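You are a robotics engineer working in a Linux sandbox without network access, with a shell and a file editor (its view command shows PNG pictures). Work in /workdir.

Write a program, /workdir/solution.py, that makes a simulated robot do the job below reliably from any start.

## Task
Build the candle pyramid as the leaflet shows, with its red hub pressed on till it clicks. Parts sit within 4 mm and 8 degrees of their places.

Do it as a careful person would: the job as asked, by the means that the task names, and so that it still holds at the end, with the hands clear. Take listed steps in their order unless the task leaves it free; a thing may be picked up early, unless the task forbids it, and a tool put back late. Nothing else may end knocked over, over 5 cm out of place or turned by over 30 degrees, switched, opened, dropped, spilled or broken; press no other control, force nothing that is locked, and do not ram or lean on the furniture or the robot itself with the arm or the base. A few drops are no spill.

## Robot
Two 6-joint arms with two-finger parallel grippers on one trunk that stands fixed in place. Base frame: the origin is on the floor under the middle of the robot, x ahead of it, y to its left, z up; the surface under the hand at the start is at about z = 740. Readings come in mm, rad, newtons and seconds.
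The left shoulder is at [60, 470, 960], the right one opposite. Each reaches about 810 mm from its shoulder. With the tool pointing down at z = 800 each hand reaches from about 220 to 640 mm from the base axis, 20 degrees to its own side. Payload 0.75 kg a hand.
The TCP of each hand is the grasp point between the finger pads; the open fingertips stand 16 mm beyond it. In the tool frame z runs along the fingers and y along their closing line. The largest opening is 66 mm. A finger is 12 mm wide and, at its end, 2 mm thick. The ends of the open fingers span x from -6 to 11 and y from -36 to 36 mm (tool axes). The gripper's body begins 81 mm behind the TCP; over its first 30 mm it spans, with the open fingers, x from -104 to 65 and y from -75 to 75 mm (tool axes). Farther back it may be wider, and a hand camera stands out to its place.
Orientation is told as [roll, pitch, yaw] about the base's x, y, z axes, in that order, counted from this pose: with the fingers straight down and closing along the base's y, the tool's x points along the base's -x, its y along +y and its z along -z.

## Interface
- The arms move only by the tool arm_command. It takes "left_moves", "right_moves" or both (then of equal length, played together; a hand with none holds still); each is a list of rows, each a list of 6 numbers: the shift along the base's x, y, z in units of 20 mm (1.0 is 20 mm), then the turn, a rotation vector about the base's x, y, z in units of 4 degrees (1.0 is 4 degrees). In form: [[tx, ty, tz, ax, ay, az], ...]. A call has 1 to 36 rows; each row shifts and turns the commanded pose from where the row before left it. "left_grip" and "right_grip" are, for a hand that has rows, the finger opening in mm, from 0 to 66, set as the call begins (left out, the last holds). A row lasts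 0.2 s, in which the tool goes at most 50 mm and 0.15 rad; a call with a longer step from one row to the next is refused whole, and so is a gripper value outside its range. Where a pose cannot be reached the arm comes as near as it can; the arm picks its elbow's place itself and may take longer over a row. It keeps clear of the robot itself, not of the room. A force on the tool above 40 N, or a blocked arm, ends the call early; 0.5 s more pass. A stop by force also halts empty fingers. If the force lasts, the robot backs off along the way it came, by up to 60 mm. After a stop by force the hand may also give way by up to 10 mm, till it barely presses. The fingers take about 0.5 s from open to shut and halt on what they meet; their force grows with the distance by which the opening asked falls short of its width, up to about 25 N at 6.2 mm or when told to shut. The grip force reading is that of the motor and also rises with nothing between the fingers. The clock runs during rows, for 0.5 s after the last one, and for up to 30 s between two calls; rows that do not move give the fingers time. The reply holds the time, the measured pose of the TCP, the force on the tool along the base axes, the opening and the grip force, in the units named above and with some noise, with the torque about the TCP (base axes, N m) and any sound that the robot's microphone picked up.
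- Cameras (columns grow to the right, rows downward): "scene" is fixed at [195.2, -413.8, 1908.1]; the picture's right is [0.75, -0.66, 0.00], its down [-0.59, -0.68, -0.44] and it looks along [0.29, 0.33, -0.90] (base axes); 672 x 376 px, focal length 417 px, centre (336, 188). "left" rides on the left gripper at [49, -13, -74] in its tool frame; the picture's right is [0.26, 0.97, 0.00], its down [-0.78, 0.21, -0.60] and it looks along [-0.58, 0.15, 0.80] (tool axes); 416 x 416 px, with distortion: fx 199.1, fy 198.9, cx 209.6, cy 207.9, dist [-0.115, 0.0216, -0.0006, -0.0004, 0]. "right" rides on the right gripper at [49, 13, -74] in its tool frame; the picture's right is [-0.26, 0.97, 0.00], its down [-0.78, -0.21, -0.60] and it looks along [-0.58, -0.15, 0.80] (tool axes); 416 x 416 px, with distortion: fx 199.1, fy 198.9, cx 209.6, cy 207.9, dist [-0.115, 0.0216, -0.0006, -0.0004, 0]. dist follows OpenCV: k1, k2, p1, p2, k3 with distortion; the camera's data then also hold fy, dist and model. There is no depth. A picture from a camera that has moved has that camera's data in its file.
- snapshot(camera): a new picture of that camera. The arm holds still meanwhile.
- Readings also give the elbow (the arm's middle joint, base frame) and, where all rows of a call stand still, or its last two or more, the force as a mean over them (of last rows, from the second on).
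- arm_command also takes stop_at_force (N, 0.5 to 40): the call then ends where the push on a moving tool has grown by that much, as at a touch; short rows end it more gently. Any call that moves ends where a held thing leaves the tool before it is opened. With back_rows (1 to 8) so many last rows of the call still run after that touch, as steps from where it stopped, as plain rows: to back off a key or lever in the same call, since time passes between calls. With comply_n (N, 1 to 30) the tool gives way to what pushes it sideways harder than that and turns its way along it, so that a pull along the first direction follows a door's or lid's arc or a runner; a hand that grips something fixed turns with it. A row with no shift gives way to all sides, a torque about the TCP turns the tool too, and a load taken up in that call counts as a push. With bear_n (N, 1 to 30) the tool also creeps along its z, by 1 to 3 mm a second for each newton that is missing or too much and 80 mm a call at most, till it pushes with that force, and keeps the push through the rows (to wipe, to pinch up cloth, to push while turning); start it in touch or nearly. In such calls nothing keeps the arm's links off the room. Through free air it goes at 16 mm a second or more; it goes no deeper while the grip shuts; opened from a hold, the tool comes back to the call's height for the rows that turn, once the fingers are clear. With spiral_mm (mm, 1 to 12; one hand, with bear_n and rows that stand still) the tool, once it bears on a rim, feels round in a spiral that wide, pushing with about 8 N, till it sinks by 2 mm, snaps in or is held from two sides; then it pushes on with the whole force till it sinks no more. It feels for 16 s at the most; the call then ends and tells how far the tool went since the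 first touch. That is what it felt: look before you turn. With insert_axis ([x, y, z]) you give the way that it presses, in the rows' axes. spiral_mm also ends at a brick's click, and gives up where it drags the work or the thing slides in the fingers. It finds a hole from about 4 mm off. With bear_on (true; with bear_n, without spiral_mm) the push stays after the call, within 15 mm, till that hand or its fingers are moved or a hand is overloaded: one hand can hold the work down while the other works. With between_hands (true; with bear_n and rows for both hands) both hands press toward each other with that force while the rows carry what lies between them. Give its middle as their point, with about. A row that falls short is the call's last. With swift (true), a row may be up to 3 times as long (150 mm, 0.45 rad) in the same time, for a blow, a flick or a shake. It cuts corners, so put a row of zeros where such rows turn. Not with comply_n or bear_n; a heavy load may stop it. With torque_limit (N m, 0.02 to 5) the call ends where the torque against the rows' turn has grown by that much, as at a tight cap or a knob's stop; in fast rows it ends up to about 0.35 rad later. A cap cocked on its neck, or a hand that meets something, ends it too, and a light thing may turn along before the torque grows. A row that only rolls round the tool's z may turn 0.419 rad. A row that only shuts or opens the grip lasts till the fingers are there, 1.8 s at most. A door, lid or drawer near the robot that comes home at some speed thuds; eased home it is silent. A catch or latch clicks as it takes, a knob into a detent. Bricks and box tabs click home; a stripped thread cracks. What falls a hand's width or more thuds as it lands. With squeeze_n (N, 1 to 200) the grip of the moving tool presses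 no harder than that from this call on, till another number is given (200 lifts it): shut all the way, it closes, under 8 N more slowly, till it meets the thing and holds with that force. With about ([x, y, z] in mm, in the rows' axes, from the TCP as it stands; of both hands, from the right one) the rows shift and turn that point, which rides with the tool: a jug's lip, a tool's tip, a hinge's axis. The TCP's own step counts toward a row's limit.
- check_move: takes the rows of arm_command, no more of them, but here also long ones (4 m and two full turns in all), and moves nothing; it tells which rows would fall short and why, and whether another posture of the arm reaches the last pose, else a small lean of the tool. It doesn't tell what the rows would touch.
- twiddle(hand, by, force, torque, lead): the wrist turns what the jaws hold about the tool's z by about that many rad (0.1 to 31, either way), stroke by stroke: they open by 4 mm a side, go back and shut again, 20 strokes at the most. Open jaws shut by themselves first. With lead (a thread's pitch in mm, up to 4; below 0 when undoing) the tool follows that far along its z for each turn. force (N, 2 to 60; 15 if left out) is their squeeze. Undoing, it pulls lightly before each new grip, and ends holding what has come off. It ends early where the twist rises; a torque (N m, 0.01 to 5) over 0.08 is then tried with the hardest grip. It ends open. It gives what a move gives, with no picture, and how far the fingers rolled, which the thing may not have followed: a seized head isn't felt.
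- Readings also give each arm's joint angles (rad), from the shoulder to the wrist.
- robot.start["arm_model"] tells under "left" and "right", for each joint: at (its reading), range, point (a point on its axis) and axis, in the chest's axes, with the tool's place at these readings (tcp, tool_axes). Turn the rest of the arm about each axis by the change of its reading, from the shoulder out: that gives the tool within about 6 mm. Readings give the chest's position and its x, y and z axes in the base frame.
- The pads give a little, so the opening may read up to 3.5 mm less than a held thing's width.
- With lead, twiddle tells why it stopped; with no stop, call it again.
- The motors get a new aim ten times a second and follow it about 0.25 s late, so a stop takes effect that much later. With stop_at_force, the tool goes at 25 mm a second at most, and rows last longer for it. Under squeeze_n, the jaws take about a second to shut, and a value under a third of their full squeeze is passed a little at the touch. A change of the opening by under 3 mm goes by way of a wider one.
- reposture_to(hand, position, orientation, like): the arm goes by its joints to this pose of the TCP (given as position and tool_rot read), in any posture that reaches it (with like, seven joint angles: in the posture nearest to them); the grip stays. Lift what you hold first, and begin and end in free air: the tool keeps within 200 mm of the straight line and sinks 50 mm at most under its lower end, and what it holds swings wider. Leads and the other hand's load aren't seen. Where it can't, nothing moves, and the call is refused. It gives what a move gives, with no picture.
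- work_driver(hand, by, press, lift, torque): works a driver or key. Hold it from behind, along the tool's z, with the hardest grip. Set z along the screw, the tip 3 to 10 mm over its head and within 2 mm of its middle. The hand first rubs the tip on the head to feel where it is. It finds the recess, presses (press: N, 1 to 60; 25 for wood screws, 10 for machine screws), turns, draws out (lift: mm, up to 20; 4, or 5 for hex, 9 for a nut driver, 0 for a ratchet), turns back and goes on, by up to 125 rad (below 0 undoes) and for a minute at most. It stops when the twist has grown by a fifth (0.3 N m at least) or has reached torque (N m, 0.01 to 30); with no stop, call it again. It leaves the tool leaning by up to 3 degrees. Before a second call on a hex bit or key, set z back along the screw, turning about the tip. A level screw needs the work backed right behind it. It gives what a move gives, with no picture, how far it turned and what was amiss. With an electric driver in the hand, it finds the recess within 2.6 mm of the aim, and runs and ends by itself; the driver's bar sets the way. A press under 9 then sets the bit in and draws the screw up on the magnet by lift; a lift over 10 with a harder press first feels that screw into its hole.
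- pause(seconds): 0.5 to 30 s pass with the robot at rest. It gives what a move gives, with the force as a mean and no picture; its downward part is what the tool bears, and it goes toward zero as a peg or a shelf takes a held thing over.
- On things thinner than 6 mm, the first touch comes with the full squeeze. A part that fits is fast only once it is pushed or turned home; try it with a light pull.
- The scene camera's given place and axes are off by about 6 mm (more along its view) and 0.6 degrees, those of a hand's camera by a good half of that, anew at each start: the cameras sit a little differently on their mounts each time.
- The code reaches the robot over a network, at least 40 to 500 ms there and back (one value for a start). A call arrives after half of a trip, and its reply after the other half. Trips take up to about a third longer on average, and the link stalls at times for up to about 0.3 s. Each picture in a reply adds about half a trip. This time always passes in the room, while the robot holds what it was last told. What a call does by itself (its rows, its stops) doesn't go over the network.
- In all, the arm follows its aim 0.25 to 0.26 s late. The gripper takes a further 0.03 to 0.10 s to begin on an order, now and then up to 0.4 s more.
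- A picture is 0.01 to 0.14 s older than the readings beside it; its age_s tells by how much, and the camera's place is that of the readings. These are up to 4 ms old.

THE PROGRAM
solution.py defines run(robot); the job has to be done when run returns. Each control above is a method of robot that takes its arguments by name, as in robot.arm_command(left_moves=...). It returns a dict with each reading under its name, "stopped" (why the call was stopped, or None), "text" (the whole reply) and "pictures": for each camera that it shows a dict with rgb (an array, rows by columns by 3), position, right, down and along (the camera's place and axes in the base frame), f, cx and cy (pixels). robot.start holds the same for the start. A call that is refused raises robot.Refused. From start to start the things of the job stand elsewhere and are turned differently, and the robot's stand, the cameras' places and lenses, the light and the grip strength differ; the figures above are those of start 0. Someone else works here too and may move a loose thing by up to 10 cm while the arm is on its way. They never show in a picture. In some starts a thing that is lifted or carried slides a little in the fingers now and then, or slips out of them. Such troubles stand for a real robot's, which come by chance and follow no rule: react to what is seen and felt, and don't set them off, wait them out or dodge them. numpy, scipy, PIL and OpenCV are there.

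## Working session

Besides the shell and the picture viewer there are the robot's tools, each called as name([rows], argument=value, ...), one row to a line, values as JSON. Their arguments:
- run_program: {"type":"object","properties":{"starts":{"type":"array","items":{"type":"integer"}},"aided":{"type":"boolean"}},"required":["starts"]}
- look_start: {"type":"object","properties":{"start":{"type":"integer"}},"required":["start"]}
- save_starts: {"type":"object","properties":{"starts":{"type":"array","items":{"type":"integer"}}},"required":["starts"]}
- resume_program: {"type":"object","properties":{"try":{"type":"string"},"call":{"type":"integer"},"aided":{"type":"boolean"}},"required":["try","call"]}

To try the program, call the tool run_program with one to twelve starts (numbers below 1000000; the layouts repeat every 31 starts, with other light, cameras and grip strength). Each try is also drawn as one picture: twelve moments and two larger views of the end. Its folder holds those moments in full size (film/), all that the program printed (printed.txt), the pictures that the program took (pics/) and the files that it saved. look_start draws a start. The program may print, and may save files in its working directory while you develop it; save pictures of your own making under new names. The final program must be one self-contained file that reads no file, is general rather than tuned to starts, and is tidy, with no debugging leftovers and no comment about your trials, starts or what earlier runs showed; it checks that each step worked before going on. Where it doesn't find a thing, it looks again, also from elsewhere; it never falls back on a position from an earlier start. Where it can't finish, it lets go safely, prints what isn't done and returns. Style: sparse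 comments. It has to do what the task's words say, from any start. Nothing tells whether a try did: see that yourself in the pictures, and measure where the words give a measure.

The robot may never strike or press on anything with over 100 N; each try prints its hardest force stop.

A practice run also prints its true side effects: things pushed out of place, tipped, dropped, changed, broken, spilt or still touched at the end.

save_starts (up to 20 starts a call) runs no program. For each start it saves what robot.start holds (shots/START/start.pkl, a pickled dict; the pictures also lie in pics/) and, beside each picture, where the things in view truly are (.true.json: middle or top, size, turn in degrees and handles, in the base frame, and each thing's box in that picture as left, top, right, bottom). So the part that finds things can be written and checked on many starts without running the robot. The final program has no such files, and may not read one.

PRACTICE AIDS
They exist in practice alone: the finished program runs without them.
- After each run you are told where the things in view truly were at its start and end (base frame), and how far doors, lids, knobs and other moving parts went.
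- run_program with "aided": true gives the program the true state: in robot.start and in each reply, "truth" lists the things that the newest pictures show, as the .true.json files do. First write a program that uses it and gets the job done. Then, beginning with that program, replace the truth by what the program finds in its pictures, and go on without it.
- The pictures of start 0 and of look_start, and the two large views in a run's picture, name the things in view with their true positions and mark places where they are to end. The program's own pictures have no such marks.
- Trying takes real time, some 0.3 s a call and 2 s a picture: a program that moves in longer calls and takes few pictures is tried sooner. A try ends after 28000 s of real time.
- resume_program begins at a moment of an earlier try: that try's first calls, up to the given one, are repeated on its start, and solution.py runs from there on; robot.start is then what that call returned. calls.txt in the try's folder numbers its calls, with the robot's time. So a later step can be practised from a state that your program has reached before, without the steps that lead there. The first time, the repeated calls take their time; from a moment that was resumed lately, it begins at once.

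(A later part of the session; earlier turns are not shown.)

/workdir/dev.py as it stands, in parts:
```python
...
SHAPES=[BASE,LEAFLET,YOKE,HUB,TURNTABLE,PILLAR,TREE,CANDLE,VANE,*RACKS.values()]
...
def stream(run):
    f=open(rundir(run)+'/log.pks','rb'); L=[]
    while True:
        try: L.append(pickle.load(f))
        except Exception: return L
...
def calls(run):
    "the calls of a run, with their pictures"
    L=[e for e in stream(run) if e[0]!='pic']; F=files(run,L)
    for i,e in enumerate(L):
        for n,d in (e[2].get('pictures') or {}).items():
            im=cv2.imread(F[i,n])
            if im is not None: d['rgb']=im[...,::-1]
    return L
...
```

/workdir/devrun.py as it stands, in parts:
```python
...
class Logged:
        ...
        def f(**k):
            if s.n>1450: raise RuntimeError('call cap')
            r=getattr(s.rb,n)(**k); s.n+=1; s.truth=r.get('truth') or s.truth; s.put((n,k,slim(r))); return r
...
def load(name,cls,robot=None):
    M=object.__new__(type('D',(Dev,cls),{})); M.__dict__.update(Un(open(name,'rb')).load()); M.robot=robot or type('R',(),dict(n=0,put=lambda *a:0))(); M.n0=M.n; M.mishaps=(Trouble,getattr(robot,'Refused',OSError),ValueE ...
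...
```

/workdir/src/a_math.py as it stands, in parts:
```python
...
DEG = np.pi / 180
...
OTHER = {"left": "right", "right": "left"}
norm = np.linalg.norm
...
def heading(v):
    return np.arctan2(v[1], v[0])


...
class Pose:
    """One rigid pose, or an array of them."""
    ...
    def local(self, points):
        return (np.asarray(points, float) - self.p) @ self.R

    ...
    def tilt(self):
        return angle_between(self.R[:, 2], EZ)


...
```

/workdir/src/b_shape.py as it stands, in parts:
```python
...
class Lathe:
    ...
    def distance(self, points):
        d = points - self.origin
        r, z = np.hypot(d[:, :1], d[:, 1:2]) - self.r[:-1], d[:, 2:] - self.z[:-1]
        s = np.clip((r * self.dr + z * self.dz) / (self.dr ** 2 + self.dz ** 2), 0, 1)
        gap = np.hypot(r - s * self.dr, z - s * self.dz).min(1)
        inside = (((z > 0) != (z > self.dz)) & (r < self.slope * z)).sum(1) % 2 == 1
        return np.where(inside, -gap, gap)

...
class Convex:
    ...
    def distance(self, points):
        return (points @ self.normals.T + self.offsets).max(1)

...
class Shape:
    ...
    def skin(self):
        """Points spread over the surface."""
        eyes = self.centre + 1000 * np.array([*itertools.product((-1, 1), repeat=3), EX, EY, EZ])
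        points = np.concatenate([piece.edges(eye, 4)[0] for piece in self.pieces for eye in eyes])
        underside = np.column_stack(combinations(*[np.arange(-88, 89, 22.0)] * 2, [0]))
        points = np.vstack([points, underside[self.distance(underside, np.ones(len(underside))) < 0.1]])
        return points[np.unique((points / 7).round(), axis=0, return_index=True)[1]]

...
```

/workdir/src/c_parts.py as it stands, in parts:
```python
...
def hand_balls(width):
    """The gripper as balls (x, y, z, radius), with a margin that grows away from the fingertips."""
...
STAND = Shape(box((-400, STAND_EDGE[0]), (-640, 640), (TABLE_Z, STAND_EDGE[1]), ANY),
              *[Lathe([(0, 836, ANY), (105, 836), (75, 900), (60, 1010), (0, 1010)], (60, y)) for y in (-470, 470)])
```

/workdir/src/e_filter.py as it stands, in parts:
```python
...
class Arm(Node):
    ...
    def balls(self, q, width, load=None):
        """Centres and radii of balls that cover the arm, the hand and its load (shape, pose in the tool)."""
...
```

```bash
cd /workdir && sed -n '/^class Arm/,$p' src/e_filter.py; sed -n '/^# ----.*arm/,/^class Arm/p' src/e_filter.py; grep -n "JOINT_LOW\b.*=" src/*.py
```

```text
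class Arm(Node):
    """The tool's true pose: the read joint angles plus offsets, on a stand of its own, plus a small drift."""
    DRIFT = variances(0.8, 0.15)

    def __init__(self, known, name, reading):
        self.name, self.sign = name, -1 if name == "left" else 1
        self.shoulder = vec(60, -470 * self.sign, 960)
        self.offsets, self.drift = np.zeros(6), np.zeros(6)
        self.q = self.joints_in(reading)
        cov = np.diag(np.concatenate([(vec(1, 1.2, 1.2, 2.5, 2.5, 2.5) * DEG) ** 2, np.diag(self.DRIFT)]))
        super().__init__(known, None, cov, Node(known, Pose(self.shoulder), variances(5, 0.35)))
        self.camera = Node(known, MOUNTS[name], variances(3, 0.35), self)
        self.held, self.balked = None, []
        self.ready = self.inverse(Pose((330, -500 * self.sign, 1080), tool_axes(0.0, 0.2)))
        # The command leads each joint by its sag, and by its friction in the direction of travel.
        self.sag, self.friction = vec(0, -0.004, -0.015, 0, 0, 0), vec(0.005, 0.014, 0.008, 0.002, 0.003, 0.002)
        self.lead_cov = np.tile(np.diag([0.008, 0.002]) ** 2, (3, 1, 1))
        self.aim, self.way = self.q + self.sag, np.zeros(6)
        self.command = Pose(self.read_pose(self.aim).p, DOWN)
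        self.read(reading)

    def links(self, q):
        """Joint frames, elbow, wrist and tool, from the shoulder."""
        q = np.moveaxis(q, -1, 0)
        frames = [rot_z(self.sign * q[0])]
        for axis, angle in ((1, q[1]), (1, q[2]), (2, self.sign * q[3]), (1, q[4]), (2, self.sign * q[5])):
            frames.append(frames[-1] @ spin(axis, angle))
        elbow = frames[1] @ UPPER_ARM
        wrist = elbow + frames[2][..., 2] * FOREARM
        return frames, elbow, wrist, Pose(wrist + frames[5][..., 2] * HAND, frames[5])

    def read_pose(self, q):
        return self.links(q)[3].shifted(self.shoulder)

    def inverse(self, pose):
        x, y, z = np.moveaxis(pose.p - pose.R[..., 2] * HAND - self.shoulder, -1, 0)
        r, upper, kink = np.hypot(x, y), norm(UPPER_ARM), np.arctan2(UPPER_ARM[0], UPPER_ARM[2])
        bend = np.arccos(np.clip((r * r + z * z - upper ** 2 - FOREARM ** 2) / (2 * upper * FOREARM), -1, 1))
        swing = np.arctan2(y, x)
        lean = np.arctan2(r, z) - np.arctan2(FOREARM * np.sin(bend), upper + FOREARM * np.cos(bend)) - kink
        M = (rot_z(swing) @ rot_y(lean + bend + kink)).swapaxes(-1, -2) @ pose.R
        return np.stack([self.sign * swing, lean, bend + kink, self.sign * np.arctan2(M[..., 1, 2], M[..., 0, 2]),
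                         np.arccos(np.clip(M[..., 2, 2], -1, 1)),
                         self.sign * np.arctan2(M[..., 2, 1], -M[..., 2, 0])], -1)

    def solve(self, pose):
        """The joint readings at which the tool truly has this pose."""
        return self.inverse((self.parent.pose.inv() * pose).moved(-self.drift).shifted(self.shoulder)) - self.offsets

    def pose_at(self, q):
        return self.parent.pose * self.links(q + self.offsets)[3].moved(self.drift)

    def joints_in(self, reading):
        return np.delete(reading[self.name + "_joint angles"], 2)

    def read(self, reading):
        q = self.joints_in(reading)
        keep = np.exp(-norm(q - self.q) - 0.05 * (q != self.q).any())
        rows, cov = slice(self.index.start + 6, self.index.stop), self.known.cov
        cov[rows] *= keep
        cov[:, rows] *= keep
        cov[rows, rows] += (1.003 - keep ** 2) * self.DRIFT
        self.q, self.drift = q, self.drift * keep
        self.width = reading[self.name + "_width"]
        self.force = np.array(reading[self.name + "_wrist_force"])  #DEV
        self.correct(np.zeros(12))

    def correct(self, change):
        self.offsets, self.drift = self.offsets + change[:6], self.drift + change[6:]
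        self.local = self.links(self.q + self.offsets)[3].moved(self.drift)

    def own_slopes(self):
        frames, elbow, wrist, tool = self.links(self.q + self.offsets)
        axes = np.array([R[:, k] * (self.sign if k == 2 else 1) for R, k in zip(frames, (2, 1, 1, 2, 1, 2))])
        pivots = np.array([0 * elbow, 0 * elbow, elbow, wrist, wrist, wrist])
        return np.hstack([np.hstack([np.cross(axes, tool.p - pivots), axes]).T, np.eye(6)])

    @property
    def shape(self):
        return fingers(self.width)

    def solids(self, viewer):
        """What this arm, its fingers aside, hides from a camera."""
        frames, elbow, _, _ = self.links(self.q + self.offsets)
        solids = [(hand_body(self.width), self.pose)]
        if viewer != self.name:
            solids += [(CAMERA_BODY, self.pose), (UPPER_LINK, self.parent.pose * Pose(R=frames[1])),
                       (LOWER_LINK, self.parent.pose * Pose(elbow, frames[2]))]
        return solids

    def balls(self, q, width, load=None):
        """Centres and radii of balls that cover the arm, the hand and its load (shape, pose in the tool)."""
        _, elbow, wrist, tool = self.links(q + self.offsets)
        hand = hand_balls(width)
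        if load:
            skin = load[1](load[0].skin)
            hand = np.vstack([hand, np.hstack([skin, np.ones((len(skin), 1))])])
        upper, fore = np.linspace(0.7, 1, 3)[:, None], np.linspace(0.15, 1, 7)[:, None]
        elbow, wrist = elbow[:, None], wrist[:, None]
        centres = np.concatenate([elbow * upper, elbow + (wrist - elbow) * fore, tool(hand[:, :3])], 1)
        return self.parent.pose(centres), np.concatenate([[55] * 3, [44] * 7, hand[:, 3]])

    def settled(self):
        """Joint angles that give the read place of the tool, or of the part it holds, at the commanded wrist angles.

        The robot solves a command's position exactly but its orientation only roughly, so the readings of single
        joints say little about their lag.
        """
        q = self.aim - self.sag - self.way * self.friction
        tip = self.held.local.p if self.held else np.zeros(3)
        slopes = lever(self.local.R @ tip)[:3] @ self.own_slopes()[:, :3]
        for _ in range(2):
            q[:3] += np.linalg.solve(slopes, self.read_pose(self.q)(tip) - self.read_pose(q)(tip))
        return q

    def rows(self, path):
        """Command rows that take the joints along a path of readings."""
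        rows, at = [], self.settled()
        for q in path:
            way = np.sign(q - at) * (np.abs(q - at) > 0.0008)
            at = np.where(way != 0, q, at)
            self.aim = np.where(way != 0, q + self.sag + way * self.friction, self.aim)
            self.way = np.where(way != 0, way, self.way)
            twist = self.command.twist_to(self.read_pose(self.aim))
            count = int(max(norm(twist[:3]) / 48, norm(twist[3:]) / 0.145)) + 1
            rows += [twist / count / np.repeat([20, 4 * DEG], 3)] * count
            self.command = self.command.moved(twist)
        return rows

    def learn_lead(self, before):
        """After a free move: corrects the large joints' sag and friction by where they came to rest."""
        now = self.settled()
        travel = norm((now - before)[1:5])
        for j, cov in enumerate(self.lead_cov):
            cov += np.diag([0.0008 ** 2 + (0.012 * travel) ** 2, 0.0002 ** 2 + (0.002 * travel) ** 2])
            beyond = self.aim[j] - now[j] - self.sag[j]
            moved = (now[j] - before[j]) * self.way[j] > 0.003
            if moved or abs(beyond) > self.friction[j]:
                slope = vec(1, self.way[j] if moved else np.sign(beyond))
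                gain = cov @ slope / (slope @ cov @ slope + 0.0015 ** 2)
                change = gain * (beyond - slope[1] * self.friction[j])
                self.sag[j] += change[0]
                self.friction[j] = np.clip(self.friction[j] + change[1], 0.001, 0.025)
                cov -= np.outer(gain, slope @ cov)
# ---------------------------------------------------------------- the arms

JOINT_LOW = vec(-3.0, -1.75, 0.45, -2.95, 0.25, -2.95)
JOINT_HIGH = vec(3.0, 1.17, 3.0, 2.95, 2.12, 2.95)
UPPER_ARM, FOREARM, HAND = vec(59.55, 0, 300), 300.0, 199.8
DOWN = np.diag([-1.0, 1, -1])
MOUNTS = {"left": Pose((48.85, -13.1, -73.3), rot(vec(-31.13, -23.98, 72.5) * DEG)),
          "right": Pose((48.2, 12.6, -74.1), rot(vec(-25.68, -33.38, 100.85) * DEG))}


def tool_axes(azimuth, tilt, roll=0.0):
    """The tool leaning from straight down toward an azimuth; with no roll its camera is on the lower side."""
    return rot_z(azimuth) @ rot_y(-np.asarray(tilt)) @ rot_z(roll) @ DOWN


class Arm(Node):
src/e_filter.py:89:JOINT_LOW = vec(-3.0, -1.75, 0.45, -2.95, 0.25, -2.95)
```

```bash
cd /workdir && cat > t80.py <<'E'
"nearest things to an arm at a logged picture: run hand call"
from devrun import *
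def state(run,i):
    S=stream(run); r=[e for e in S if e[0]=='pic' and e[1]<=i][-1][2]
    ck=max(n for n in (int(f.split('_')[-1][:-4]) for f in glob.glob(f'runs/{run}/ck_*')) if n<=i)
    M=load(f'runs/{run}/ck_{ck}.pkl',Builder)
    return M,r,[e for e in S if e[0]!='pic']
if __name__=='__main__':
    run,h=sys.argv[1:3]
    for i in map(int,sys.argv[3:]):
        M,r,L=state(run,i); a=M.arms[h]; P,w,q=r['arms'][h]; P=Pose(*P)
        (c,),rad=a.balls(q[None],w); c[10:]=P(hand_balls(w)[:,:3])
        print(i,'tool',P.p.round(),'z',P.R[:,2].round(2),'x',P.R[:,0].round(2))
        for k,s,x,lost,par in r['bodies']:
            if s is None: continue
            x=Pose(*x); d=SHAPES[s].distance(x.local(c),np.full(len(c),500.))-rad; j=d.argmin()
            if d[j]<40: print('  ',k,par,x.p.round(),'head',round(heading(x.R[:,0])/DEG),'tilt',round(x.tilt()/DEG,1),'gap',d[j].round(1),'ball',P.local(c[j]).round(),rad[j])
            if par==h:
                sk=x(SHAPES[s].skin)
                for k2,s2,x2,l2,p2 in r['bodies']:
                    if s2 is not None and p2!=h:
                        d=SHAPES[s2].distance(Pose(*x2).local(sk),np.full(len(sk),500.))
                        if d.min()<25: print('      held to',k2,d.min().round(1),SHAPES[s].skin[d.argmin()].round())
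        o=OTHER[h]; P2,w2,q2=r['arms'][o]; P2=Pose(*P2); (c2,),rad2=M.arms[o].balls(q2[None],w2); c2[10:]=P2(hand_balls(w2)[:,:3])
        D=norm(c[:,None]-c2,axis=2)-rad[:,None]-rad2; j,k=np.unravel_index(D.argmin(),D.shape); print('   other arm',D.min().round(),j,k)
        d=STAND.distance(c,np.full(len(c),500.))-rad; print('   stand',d.min().round(),d.argmin())
E
python t80.py 034_start340 left 804 813 823 836; python - <<'E'
from t80 import *
M,r,L=state('034_start340',813)
for i in (775,804,813,823,836):
    T=L[i][2]['truth']; T=T.get('things',T) if isinstance(T,dict) else T
    print(i,[(t['name'].split()[-1],np.round(t['centre']).astype(int).tolist(),t.get('turn_deg',t.get('turn'))) for t in T if t['centre'][2]>850 or 'base' in t['name']])
print(T[0])
E
```

```text
804 tool [ 332.   71. 1032.] z [ 0.07 -0.46 -0.88] x [ 0.05 -0.88  0.46]
   hub turntable [341.  33. 954.] head 93 tilt 0.5 gap 34.9 ball [-1.  6. 14.] 1.724
   vane left [ 332.   58. 1016.] head 94 tilt 1.1 gap -0.4 ball [-1.  6. 14.] 1.724
      held to hub 16.9 [  4.   1. -16.]
   other arm 94.0 36 39
   stand 95.0 0
813 tool [ 339.   67. 1024.] z [ 0.09 -0.45 -0.89] x [ 0.06 -0.89  0.45]
   hub turntable [349.  33. 954.] head 93 tilt 2.4 gap 26.2 ball [-1.  6. 14.] 1.724
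   vane hub [351.  11. 982.] head -86 tilt 3.3 gap 37.1 ball [ 7.  6. 14.] 1.724
   vane left [ 340.   54. 1008.] head 95 tilt 0.4 gap -0.4 ball [-1.  6. 14.] 1.724
      held to hub 8.6 [  2.   3. -16.]
   other arm 86.0 36 39
   stand 94.0 0
823 tool [ 351.   62. 1024.] z [ 0.08 -0.48 -0.87] x [ 0.08 -0.87  0.48]
   hub turntable [356.  28. 953.] head 90 tilt 5.0 gap 25.4 ball [-1.  6. 14.] 1.724
   vane hub [359.   6. 981.] head -90 tilt 5.7 gap 36.0 ball [ 7.  6. 14.] 1.724
   vane left [ 352.   48. 1008.] head 96 tilt 1.1 gap -0.2 ball [-1.  6. 14.] 1.724
      held to hub 8.2 [  2.   3. -16.]
   other arm 77.0 36 39
   stand 92.0 0
836 tool [ 361.   65. 1021.] z [ 0.02 -0.52 -0.85] x [ 0.07 -0.85  0.52]
   hub turntable [355.  35. 952.] head 82 tilt 5.5 gap 25.8 ball [-1.  6. 14.] 1.724
   vane hub [354.  14. 982.] head -99 tilt 4.4 gap 30.4 ball [ 7.  6. 14.] 1.724
   vane left [ 361.   52. 1006.] head 93 tilt 2.9 gap -0.2 ball [-1.  6. 14.] 1.724
      held to hub 9.2 [  2.   3. -16.]
   other arm 78.0 36 39
   stand 91.0 0
775 [('base', [340, 42, 760], None), ('turntable', [340, 41, 864], None), ('yoke', [340, 59, 915], None)]
804 [('base', [340, 42, 760], None), ('turntable', [341, 40, 864], None), ('yoke', [341, 57, 915], None), ('vane', [329, 115, 1015], None)]
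813 [('base', [340, 42, 760], None), ('turntable', [345, 40, 864], None), ('yoke', [346, 57, 916], None), ('vane', [335, 112, 1008], None)]
823 [('base', [340, 42, 760], None), ('turntable', [348, 38, 864], None), ('yoke', [352, 53, 916], None), ('vane', [346, 106, 1009], None)]
836 [('base', [340, 42, 760], None), ('turntable', [348, 41, 864], None), ('yoke', [350, 58, 916], None), ('vane', [356, 110, 1007], None)]
{'name': 'pyramid base', 'centre': [340.0, 42.0, 760.0], 'size': [200.0, 200.0, 40.0], 'yaw': 1.0, 'tilt': 0, 'foot_top_z': [740.0, 780.0]}
```

View /workdir/runs/034_start340/film.png

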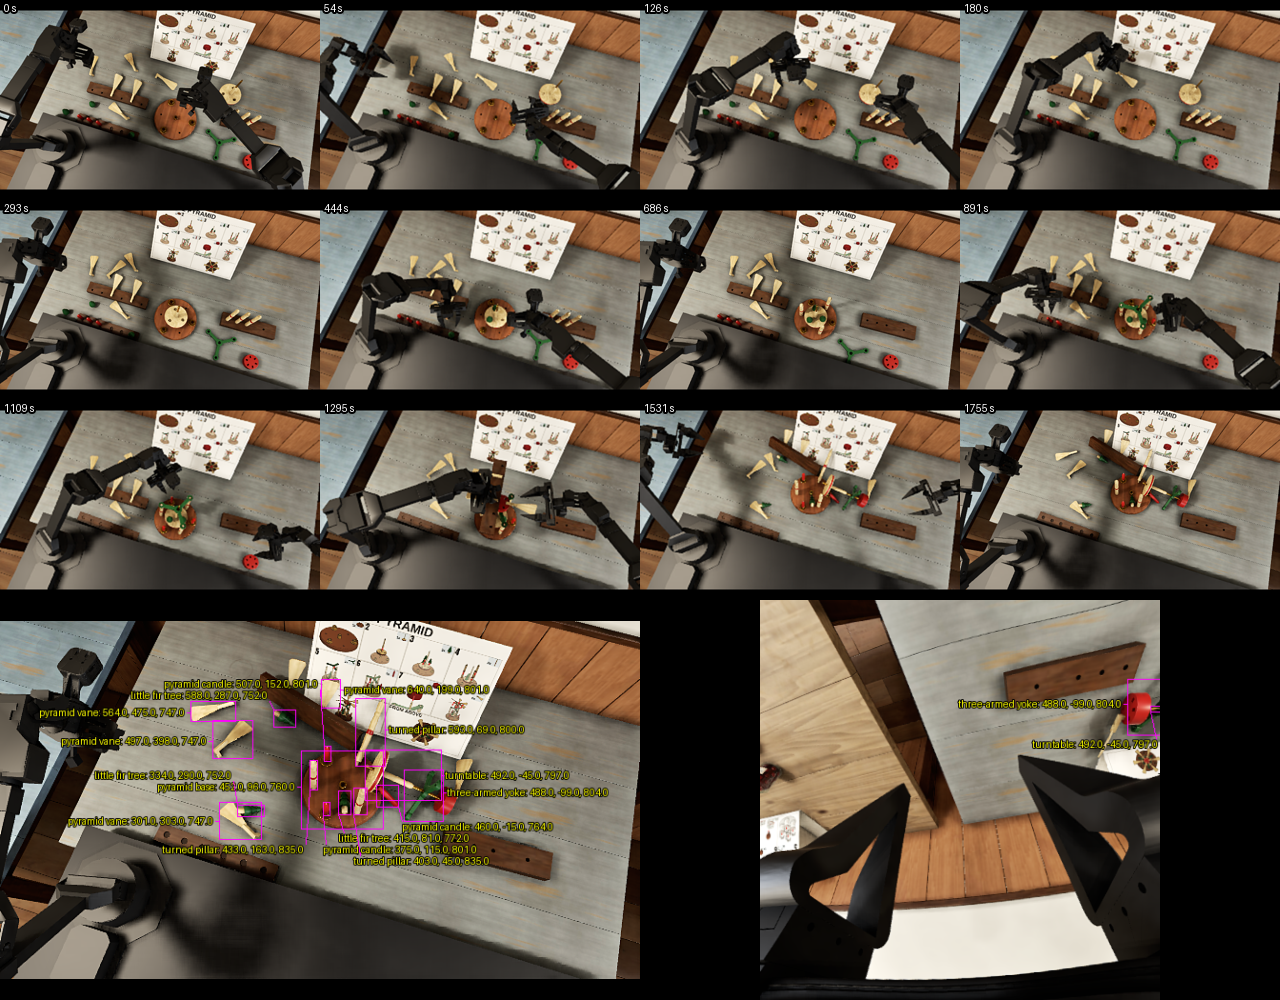

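```bash
cd /workdir && cat > t81.py <<'E'
"estimate against truth on the pyramid: run kinds calls..."
from devrun import *
run=sys.argv[1]; kinds=sys.argv[2].split(','); S=stream(run); L=[e for e in S if e[0]!='pic']; P={e[1]:e[2] for e in S if e[0]=='pic'}
want=[]
for a in sys.argv[3:]:
    want+=[i for i in P if int(a.split('-')[0])<=i<=int(a.split('-')[-1])]
for i in want:
    r=P[i]; T=L[i][2].get('truth') or []; T=T.get('things',T) if isinstance(T,dict) else T
    B=Pose(*r['bodies'][0][2]); tb=[np.array(t['centre']) for t in T if 'base' in t['name']]; tb=tb[0] if tb else B.p
    def pol(c,o): d=c-o; return '%d@%d/%d'%(norm(d[:2]),heading(d)/DEG,c[2])
    out=[]
    for k in kinds:
        out.append(k[:2]+' T '+' '.join(sorted(pol(np.array(t['centre']),tb) for t in T if k in t['name'].split()[-1]))+' | E '+' '.join(pol(Pose(*x)(SHAPES[s].centre),B.p)+('(%d/%d)'%(r['fits'][j][0],100*r['fits'][j][1]) if j in r['fits'] and r['fits'][j][0] else '')+'L'*bool(lost) for j,(kk,s,x,lost,par) in enumerate(r['bodies']) if kk==k and s is not None and norm((x[0]-B.p)[:2])<150))
    print(i,r['name'][0],r['tag'],' || '.join(out))
E
python t81.py 034_start333 vane 725-740 775-826 | cut -c1-230; sed -n '/^763 take/,/^826 lost/p' runs/034_start333/out.txt | cut -c1-150
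```

```text
725 l done vane va T 266@83/747 72@-170/982 73@129/981 74@12/981 | E 75@11/982(123/96) 71@-171/983(94/79) 76@69/983(91/100) 74@128/982(101/89) 73@-47/982(60/95)
726 r done vane va T 266@83/747 72@-170/982 73@129/981 74@12/981 | E 75@11/981(82/97) 71@-171/983(115/97) 75@69/981(85/97) 74@128/982(105/91) 73@-47/982(114/98)
729 r turn va T 266@83/747 72@-170/982 73@129/981 74@12/981 | E 75@11/981(68/94) 71@-171/983(33/100) 75@69/981(75/96) 74@128/982(45/91) 73@-47/982(55/100)
733 r turn va T 266@83/747 62@163/985 65@-126/984 82@42/978 | E 83@42/978(78/100) 64@-128/985(96/97) 73@97/982(76/93) 63@162/985(75/86) 83@-9/979(72/97)
736 l turn va T 266@83/747 62@163/985 65@-126/984 82@42/978 | E 82@41/979(18/100) 64@-127/985(27/81) 72@97/982(146/99) 63@162/985(46/100) 84@-10/979
740 l turn va T 266@83/747 70@97/983 77@-97/980 83@-151/978 | E 62@27/985(64/34) 84@-150/979(64/68) 67@96/984(83/77) 78@156/981(83/85) 69@-38/983(107/37)
776 l set vane va T 70@97/983 77@-97/980 83@-100/1012 83@-151/978 | E 63@28/985(66/96) 84@-100/1014(85/70) 82@-151/979(142/86) 68@96/984(29/100) 79@156/981(35/100) 68@-37/983(110/0)
777 r set vane va T 70@97/983 77@-97/980 83@-100/1012 83@-151/978 | E 63@29/985(66/92) 84@-100/1013(84/90) 82@-151/979(93/98) 69@97/983(19/100) 79@156/980(87/98) 68@-36/984(51/17)
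785 l set vane va T 71@94/982 75@-93/981 78@-150/979 79@-96/1008 | E 64@29/983(67/95) 81@-99/1009(86/61) 82@-151/979(148/79) 70@96/984(36/100) 78@155/979(35/100) 68@-36/984(113/1)L
786 r set vane va T 71@94/982 75@-93/981 78@-150/979 79@-96/1008 | E 64@29/983(63/96) 79@-96/1008(109/81) 80@-151/980(98/100) 70@95/984(20/90) 76@153/981(85/100) 68@-36/984(46/34)L
795 l set vane va T 71@93/982 75@-93/982 77@-150/980 79@-95/997 | E 66@29/983(58/93) 82@-95/1006(72/50) 78@-151/981(156/82) 71@94/984(34/97) 77@153/982(41/97) 68@-34/984(117/0)L
796 r set vane va T 71@93/982 75@-93/982 77@-150/980 79@-95/997 | E 66@29/983(65/90) 79@-96/997(101/97) 79@-151/981(103/100) 71@94/984(21/90) 76@153/981(96/100) 69@-34/984(45/24)L
798 l set vane va T 71@-94/982 75@-152/981 75@-95/998 75@93/981 | E 72@35/980(51/94) 75@-95/997(61/47) 76@-153/980(156/24) 78@93/978(25/96) 79@149/977(34/100) 67@-31/983(120/1)L
799 r set vane va T 70@-93/983 74@-152/981 74@-94/998 76@93/981 | E 73@32/981(59/93) 75@-95/997(101/98) 76@-152/981(98/97) 76@91/979(21/100) 77@149/979(79/97) 68@-31/984(44/27)L
808 l set vane va T 70@-92/983 72@-94/998 75@-151/981 76@94/981 | E 73@35/980(61/90) 72@-93/993(24/49) 74@-150/980(152/67) 76@93/978(71/97) 76@151/978(85/82) 69@-27/984(118/1)L
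809 r set vane va T 70@-92/983 72@-94/998 75@-151/981 76@94/981 | E 72@34/981(13/84) 70@-97/985(90/61) 75@-151/980(103/96) 77@93/980(24/79) 77@150/979(84/100) 68@-28/983(50/14)L
813 l done vane va T 142@-98/758 48@-102/990 71@-173/985 99@91/973 | E 84@45/976(80/87) 48@-112/993(68/26) 71@-174/984(146/58) 99@91/970(64/78) 94@135/973(107/81) 55@-13/987(46/8)L
814 r done vane va T 142@-98/757 50@-109/989 73@-178/984 96@86/973 | E 84@43/977 50@-109/988(92/95) 74@-178/983(104/95) 98@89/972(10/30) 93@135/975(64/98) 57@-15/986(60/1)L
818 l review va T 160@-86/749 62@68/985 79@-163/980 83@-111/978 | E 75@27/986 66@-106/983 73@-169/984 81@83/987(48/20) 79@138/985 67@-34/986
820 l review va T 160@-86/749 62@68/985 79@-163/980 83@-111/978 | E 69@4/986(77/96) 81@-113/979(80/68) 78@-169/985(86/52) 66@68/987(81/96) 70@134/985(99/96) 76@-56/984(76/5)L
823 r review va T 160@-86/749 62@68/985 79@-163/980 83@-111/978 | E 70@3/984(59/100) 81@-112/979(23/95) 78@-166/981(17/94) 65@68/986(16/93) 69@134/984 77@-56/983(78/50)L
825 r review va T 160@-86/749 62@68/985 79@-163/980 83@-111/978 | E 70@2/984(88/100) 82@-112/979(87/88) 78@-165/981(44/93) 64@67/986(82/96) 68@135/984(75/90) 79@-57/982(89/7)L
763 take [357. 346. 756.] 36.43 grip [12.  0.  5.] 30.0
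769 at grip [ 0.05  0.63  0.32 -0.11 -0.23  0.44]
771 closed 7.8 [ 1.32  0.69  1.37  0.02 -0.29  0.71]
773 lifted 7.8 [ 0.43 -0.19  0.67 -0.38 -0.34 -0.3 ]
777 far [ 4.3 -4.3 31.9] tilt [-0.   0.1] yaw -1.7 sig 0.3 Fz -2.5 00,yo14/85,va66/96,va142/86,va85/70,va110/0,h R:va93/98,tu15/100,yo65/95,va87/98,va
786 over [ 1.7 -0.8 26.3] tilt [-0.1 -0. ] yaw 0.4 sig 1.1 Fz 13.7 00,yo22/81,va67/95,va148/79,va86/61,va113/1,h R:va98/100,tu18/88,yo66/93,va85/100,v
796 retraced vane [-0.34  0.   -1.81 -0.    8.   -0.  ] [ 0.36  1.24  3.    6.9   3.11 -0.16] 107 0.21 0.99
796 pushed [ 4.  -1.4 26.4] tilt [12.2  2.6] yaw -0.5 sig 1.1 Fz 27.0 ,yo28/82,va58/93,va156/82,va72/50,hu97/82,va1 R:va103/100,tu19/84,yo65/96,va96/1
799 over [ 3.7 -1.4 26.5] tilt [13.   3.4] yaw -0.5 sig 0.9 Fz 6.5 0,yo35/51,va51/94,va156/24,va61/47,hu112/71,v R:va98/97,tu20/65,yo67/91,va79/97,va1
809 pushed OFF[ 7. -0. -3.] [-1.7 -0.6  0.3] tilt [-3.3  1.2] yaw -7.0 sig 1.9 Fz 21.4 ,yo47/78,va61/90,va152/67,va24/49,hu84/79,va1 R:va103/96,tu22/7
811 !! heard='thud'heard: thud 
813 retraced vane [0. 0. 0. 0. 0. 0.] [ 0.54 14.94 -0.42 -0.44  0.12 -3.43] 85 0.35 0.83
814 sits vane after 2 [-0.21 -0.99 -0.01] 2.29 0.4
== checkpoint 814 t=1246 cpu 155
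814 doubt vane -0.1 [-0.18  0.48  0.25] 0.84
820 retraced vane [  0.     0.     0.     0.16  -0.15 -10.  ] [ -2.66 -13.11  -1.57   0.89  -0.37  -3.02] 88 0.16 0.98
820 lean [ -6.14  -3.52 216.9 ]
825 lean [ -6.53  -6.12 215.71]
826 lost vane [384. -28. 740.]
```

```bash
cd /workdir && python t81.py 034_start334 tree,turntable 220-221 236-329 | cut -c1-200; python - <<'E'
from devrun import *
S=stream('034_start334'); L=[e for e in S if e[0]!='pic']
for i in (145,176,221,241,254,259,270,284,292,300,308,313,324):
    T=L[i][2]['truth']; print(i,[(t['name'].split()[-1],t['yaw'],t['tilt']) for t in T if t['name'].split()[-1] in('tree','turntable','base')])
E
```

```text
220 l done tree tr T 34@127/821 36@-117/820 395@107/772 | E 36@-117/819(87/96) 34@128/820(89/100) || tu T 4@-153/864 | E 4@-161/863(290/75)
221 r done tree tr T 34@127/821 36@-117/820 395@107/772 | E 36@-118/819(63/87) 34@128/820(27/100) || tu T 4@-153/864 | E 4@-159/862(347/77)
236 l set tree tr T 34@127/821 34@8/845 36@-117/820 | E 36@-118/819 34@128/820 35@10/845(82/91) || tu T 4@-153/864 | E 4@-158/862(256/62)
237 r set tree tr T 34@127/821 34@8/845 36@-117/820 | E 36@-118/819 34@128/820 35@9/844(37/100) || tu T 4@-153/864 | E 4@-158/862(196/68)
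240 l set tree tr T 32@3/833 34@127/821 36@-117/820 | E 36@-118/819 34@128/820 32@5/832(94/78) || tu T 4@-153/864 | E 4@-158/862(252/56)
241 r set tree tr T 32@3/833 34@127/821 36@-117/820 | E 36@-118/819 34@128/820 32@5/832(39/97) || tu T 4@-153/864 | E 4@-158/862(167/64)
250 l set tree tr T 33@1/825 33@126/821 35@-116/820 | E 35@-116/819 34@127/820 32@1/823(97/80) || tu T 2@-116/864 | E 2@-146/862(252/55)
251 r set tree tr T 33@1/824 33@126/821 35@-116/820 | E 35@-116/819 34@126/820 32@2/823(28/100) || tu T 2@-116/864 | E 1@-137/862(167/62)
253 l set tree tr T 33@1/821 33@122/821 34@-115/821 | E 35@-116/819 34@126/820 33@2/820(96/80) || tu T 1@-45/864 | E 1@-137/862(244/48)
254 r set tree tr T 32@121/821 33@1/821 34@-115/821 | E 34@-113/820 33@124/820 33@2/820(28/100) || tu T 2@-26/864 | E 0@-21/863(176/63)
258 l done tree tr T 32@-117/822 41@9/822 45@134/819 | E 32@-119/821(25/100) 36@124/819(49/6) 32@7/820(76/30) || tu T 3@123/864 | E 4@121/862(251/61)
259 r done tree tr T 32@-117/822 41@9/822 45@134/819 | E 32@-118/821(71/98) 36@124/818(52/0) 41@9/822(50/72) || tu T 3@123/864 | E 4@119/862(201/61)
263 l review tr T 32@-117/822 41@9/822 45@134/819 | E 32@-119/821(29/96) 35@120/819(24/12) 41@8/821(38/84) || tu T 3@123/864 | E 3@86/862(186/67)
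265 l review tr T 32@-117/822 41@9/822 45@134/819 | E 32@-118/821(20/95) 36@123/819(47/2)L 42@7/820(68/92) || tu T 3@123/864 | E 4@117/862(199/54)
268 r review tr T 32@-117/822 41@9/822 45@134/819 | E 32@-118/821(42/92) 36@124/818(29/3)L 42@9/821(39/89) || tu T 3@123/864 | E 4@119/862(200/69)
270 r review tr T 32@-117/822 41@9/822 45@134/819 | E 32@-118/821(51/100) 36@123/819(16/0)L 41@9/821(70/94) || tu T 3@123/864 | E 4@119/862(309/72)
272 s review tr T 32@-117/822 41@9/822 45@134/819 | E 32@-118/821 36@124/819L 41@9/821 || tu T 3@123/864 | E 4@120/862(87/77)
274 l pick tree tr T 32@-117/822 41@9/822 45@134/819 | E 32@-118/821 36@124/819L 40@8/821(87/100) || tu T 3@123/864 | E 4@120/862
276 l pick tree tr T 32@-117/822 41@9/822 45@134/819 | E 32@-118/821 36@124/819L 40@8/821(118/100) || tu T 3@123/864 | E 4@120/862
284 l pick tree tr T 32@-117/822 41@9/822 45@134/819 | E 32@-118/821 36@124/819L 41@9/821(129/93) || tu T 3@123/864 | E 4@120/862
292 l pick tree tr T 33@-115/822 41@11/862 45@138/818 | E 32@-118/821 36@124/819L 41@12/861(131/88) || tu T 4@135/864 | E 4@120/862
295 l set tree tr T 33@-115/822 33@8/850 45@138/818 | E 33@-117/820 36@127/818L 32@8/849(92/84) || tu T 4@135/864 | E 4@138/862(223/69)
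296 r set tree tr T 33@-115/822 33@8/850 45@138/818 | E 33@-116/821 36@127/818L 32@8/849(41/97) || tu T 4@135/864 | E 4@132/862(215/65)
299 l set tree tr T 33@-115/822 33@10/837 45@138/818 | E 33@-116/820 36@127/818L 32@10/836(94/75) || tu T 4@135/864 | E 4@132/862(299/56)
300 r set tree tr T 33@-115/822 33@10/837 45@138/818 | E 33@-116/821 36@127/818L 32@10/836(42/92) || tu T 4@135/864 | E 4@132/862(194/61)
307 l set tree tr T 32@-104/822 33@17/820 43@141/820 | E 31@-115/821 35@122/819L 33@17/819(100/76) || tu T 3@71/864 | E 4@83/862(284/56)
308 r set tree tr T 32@-104/822 33@17/820 43@141/820 | E 31@-114/821 35@122/819L 33@18/819(30/86) || tu T 3@56/864 | E 3@73/862(207/57)
312 l done tree tr T 32@-104/822 34@18/820 43@143/820 | E 32@-117/821(6/8) 36@121/819(41/9)L 34@18/819(88/90) || tu T 4@75/864 | E 4@89/862(269/65)
313 r done tree tr T 32@-104/822 34@18/820 43@143/820 | E 32@-105/822(65/100) 34@127/819(53/0)L 35@21/818(49/89) || tu T 4@75/864 | E 4@55/862(236/63)
317 l review tr T 32@-104/822 34@18/820 43@143/820 | E 32@-105/821(22/86) 34@130/819(32/12)L 34@21/819(37/94) || tu T 4@75/864 | E 3@66/862(184/68)
319 l review tr T 32@-104/822 34@18/820 43@143/820 | E 32@-105/821(37/86) 34@132/819(50/48)L 34@21/819(58/96) || tu T 4@75/864 | E 3@72/862(183/59)
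322 r review tr T 32@-104/822 34@18/820 43@143/820 | E 32@-105/822(39/97) 34@132/819(37/32)L 34@21/819(36/91) || tu T 4@75/864 | E 3@77/862(220/69)
324 r review tr T 32@-104/822 34@18/820 43@143/820 | E 32@-105/822(70/84) 34@132/819(66/28)L 34@20/819(33/90) || tu T 4@75/864 | E 3@78/862(226/63)
327 s review tr T 32@-104/822 34@18/820 43@143/820 | E 32@-105/822 34@131/771(14/100)L 34@20/819 || tu T 4@75/864 | E 3@78/862(88/70)
329 l review tr T 32@-104/822 34@18/820 43@143/820 | E 32@-105/822(21/95) 61@-134/773(16/81) 34@20/819(39/100) || tu T 4@75/864 | E 3@79/862(147/61)
145 [('base', 150.0, 0), ('turntable', -24.0, 0), ('tree', 76.0, 0), ('tree', -58.0, 0), ('tree', -133.0, 0)]
176 [('base', 150.0, 0), ('turntable', -25.0, 3), ('tree', 52.0, 3), ('tree', -58.0, 0), ('tree', -133.0, 0)]
221 [('base', 150.0, 0), ('turntable', -25.0, 3), ('tree', 53.0, 3), ('tree', -58.0, 0), ('tree', -130.0, 3)]
241 [('base', 150.0, 0), ('turntable', -25.0, 3), ('tree', 53.0, 3), ('tree', 111.0, 3), ('tree', -130.0, 3)]
254 [('base', 150.0, 0), ('turntable', -26.0, 1), ('tree', 51.0, 1), ('tree', 111.0, 2), ('tree', -132.0, 1)]
259 [('base', 150.0, 0), ('turntable', -25.0, 3), ('tree', 53.0, 27), ('tree', 110.0, 18), ('tree', -130.0, 3)]
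270 [('base', 150.0, 0), ('turntable', -25.0, 3), ('tree', 53.0, 27), ('tree', 110.0, 18), ('tree', -130.0, 3)]
284 [('base', 150.0, 0), ('turntable', -25.0, 3), ('tree', 53.0, 27), ('tree', 110.0, 18), ('tree', -130.0, 3)]
292 [('base', 150.0, 0), ('turntable', -22.0, 3), ('tree', 57.0, 27), ('tree', 109.0, 17), ('tree', -127.0, 3)]
300 [('base', 150.0, 0), ('turntable', -22.0, 3), ('tree', 57.0, 27), ('tree', 92.0, 3), ('tree', -127.0, 3)]
308 [('base', 150.0, 0), ('turntable', -16.0, 2), ('tree', 62.0, 24), ('tree', 92.0, 2), ('tree', -121.0, 2)]
313 [('base', 150.0, 0), ('turntable', -15.0, 2), ('tree', 64.0, 25), ('tree', 93.0, 2), ('tree', -120.0, 2)]
324 [('base', 150.0, 0), ('turntable', -15.0, 2), ('tree', 64.0, 25), ('tree', 93.0, 2), ('tree', -120.0, 2)]
```

```bash
cd /workdir && grep "stopped\|slipped\|again\|take \|sits\|turned\|site\|put down\|lost\|doubt\|lean\|thud" runs/034_start345/out.txt | cut -c1-100 | sed -n '1,200p' | grep -v "take.*\(pillar\|candle\)" | awk 'NR<=14 || NR>30'
```

```text
15 site [ 466. -200.  740.] 12.23 [(8.0, array([ 400., -180.]))]
25 put down base 8.35 [ 400. -180.  740.] 0.0
34 site [ 400. -181.  740.] 6.99 []
46 put down vane 3.03 [ 346. -311.  756.] 36.0
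54 site [ 401. -181.  740.] 6.99 []
68 put down vane 3.69 [ 449. -427.  756.] 36.0
69 !! stopped in row 1 (right hand)='the held thing left the tool; the commanded pose is now the mea
69 lost vane [455. -34. 740.]
turntable: the vane slipped out; trying again
76 site [ 400. -181.  740.] 6.99 []
76 take [ 482. -661.  740.] 0.62 grip [ 0.  4. 82.] 35.0
94 !! stopped in row 9 (right hand)='the force on the tool passed its limit at 40 N (the readings ar
94 lost turntable [ 411. -174.  740.]
turntable: the turntable slipped out; trying again
504 sits yoke after 1 [-2.11  0.34 -8.01] 21.93 0.8
504 take [301. 139. 744.] 0.14 grip [-5.  0. 47.] 45.0
542 sits candle after 1 [-0.92  0.2  -0.29] 0.16 0.8
542 take [293.  49. 745.] 0.19 grip [ 3.  2. 46.] 30.0
597 sits candle after 1 [-0.38 -1.11 -0.62] 0.17 0.8
597 take [297.  94. 745.] 0.13 grip [ 4.  2. 47.] 45.0
647 sits candle after 1 [ 0.52  0.48 -0.6 ] 0.91 0.8
647 take [ 363. -671.  740.] 0.02 grip [-2.  2. 11.] 30.0
701 sits hub after 1 [-0.31  0.13  0.4 ] 0.19 0.8
701 take [363.  28. 756.] 35.72 grip [3. 0. 5.] 30.0
793 sits vane after 5 [-0.14 -0.39  0.73] 2.16 0.8
793 take [ 356. -304.  756.] 36.05 grip [3. 0. 5.] 0.0
849 sits vane after 1 [0.16 0.04 0.93] 2.03 0.8
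861 put down vane 2.46 [394.  77. 756.] 36.0
872 take [395.  74. 756.] 35.72 grip [3. 0. 5.] 15.0
vane: the arm was stopped; trying again
877 take [395.  74. 756.] 35.72 grip [3. 0. 5.] 15.0
vane: the arm was stopped; trying again
909 put down vane 1.77 [ 472. -401.  756.] 36.0
vane: the arm was stopped; trying again
945 sits vane after 1 [ 0.11 -4.19  1.89] 2.02 0.8
956 put down vane 2.39 [401.  71. 756.] 36.0
966 take [401.  72. 756.] 35.68 grip [3. 0. 5.] 15.0
1021 sits vane after 1 [ 0.1  -0.19  0.28] 2.4 0.8
1034 put down vane 2.82 [394.  77. 756.] 36.0
1044 take [398.  76. 755.] 36.2 grip [3. 0. 5.] 15.0
vane: the place is out of reach; trying again
1077 put down vane 1.96 [ 433. -453.  756.] 36.0
1093 take [ 434. -451.  755.] 35.73 grip [3. 0. 5.] 15.0
1147 sits vane after 1 [ 0.06 -0.01  0.5 ] 2.09 0.8
1163 put down vane 2.65 [389. 144. 756.] 36.0
1172 take [389. 148. 756.] 36.43 grip [3. 0. 5.] 15.0
1273 sits vane after 4 [0.14 0.09 0.71] 2.48 0.8
1279 lean [ -1.18   6.74 215.11]
1284 lean [ -0.84   6.99 215.23]
1318 lean [ -1.28   5.98 215.34]
1324 lean [ -0.96   6.01 215.38]
1359 lean [  0.04   3.56 215.4 ]
1365 lean [  0.38   3.55 215.45]
1393 lean [ -0.57   3.2  215.58]
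1398 lean [ -0.21   3.47 215.6 ]
1432 lean [ -0.13   3.76 215.75]
1437 lean [ -0.02   3.68 215.71]
```

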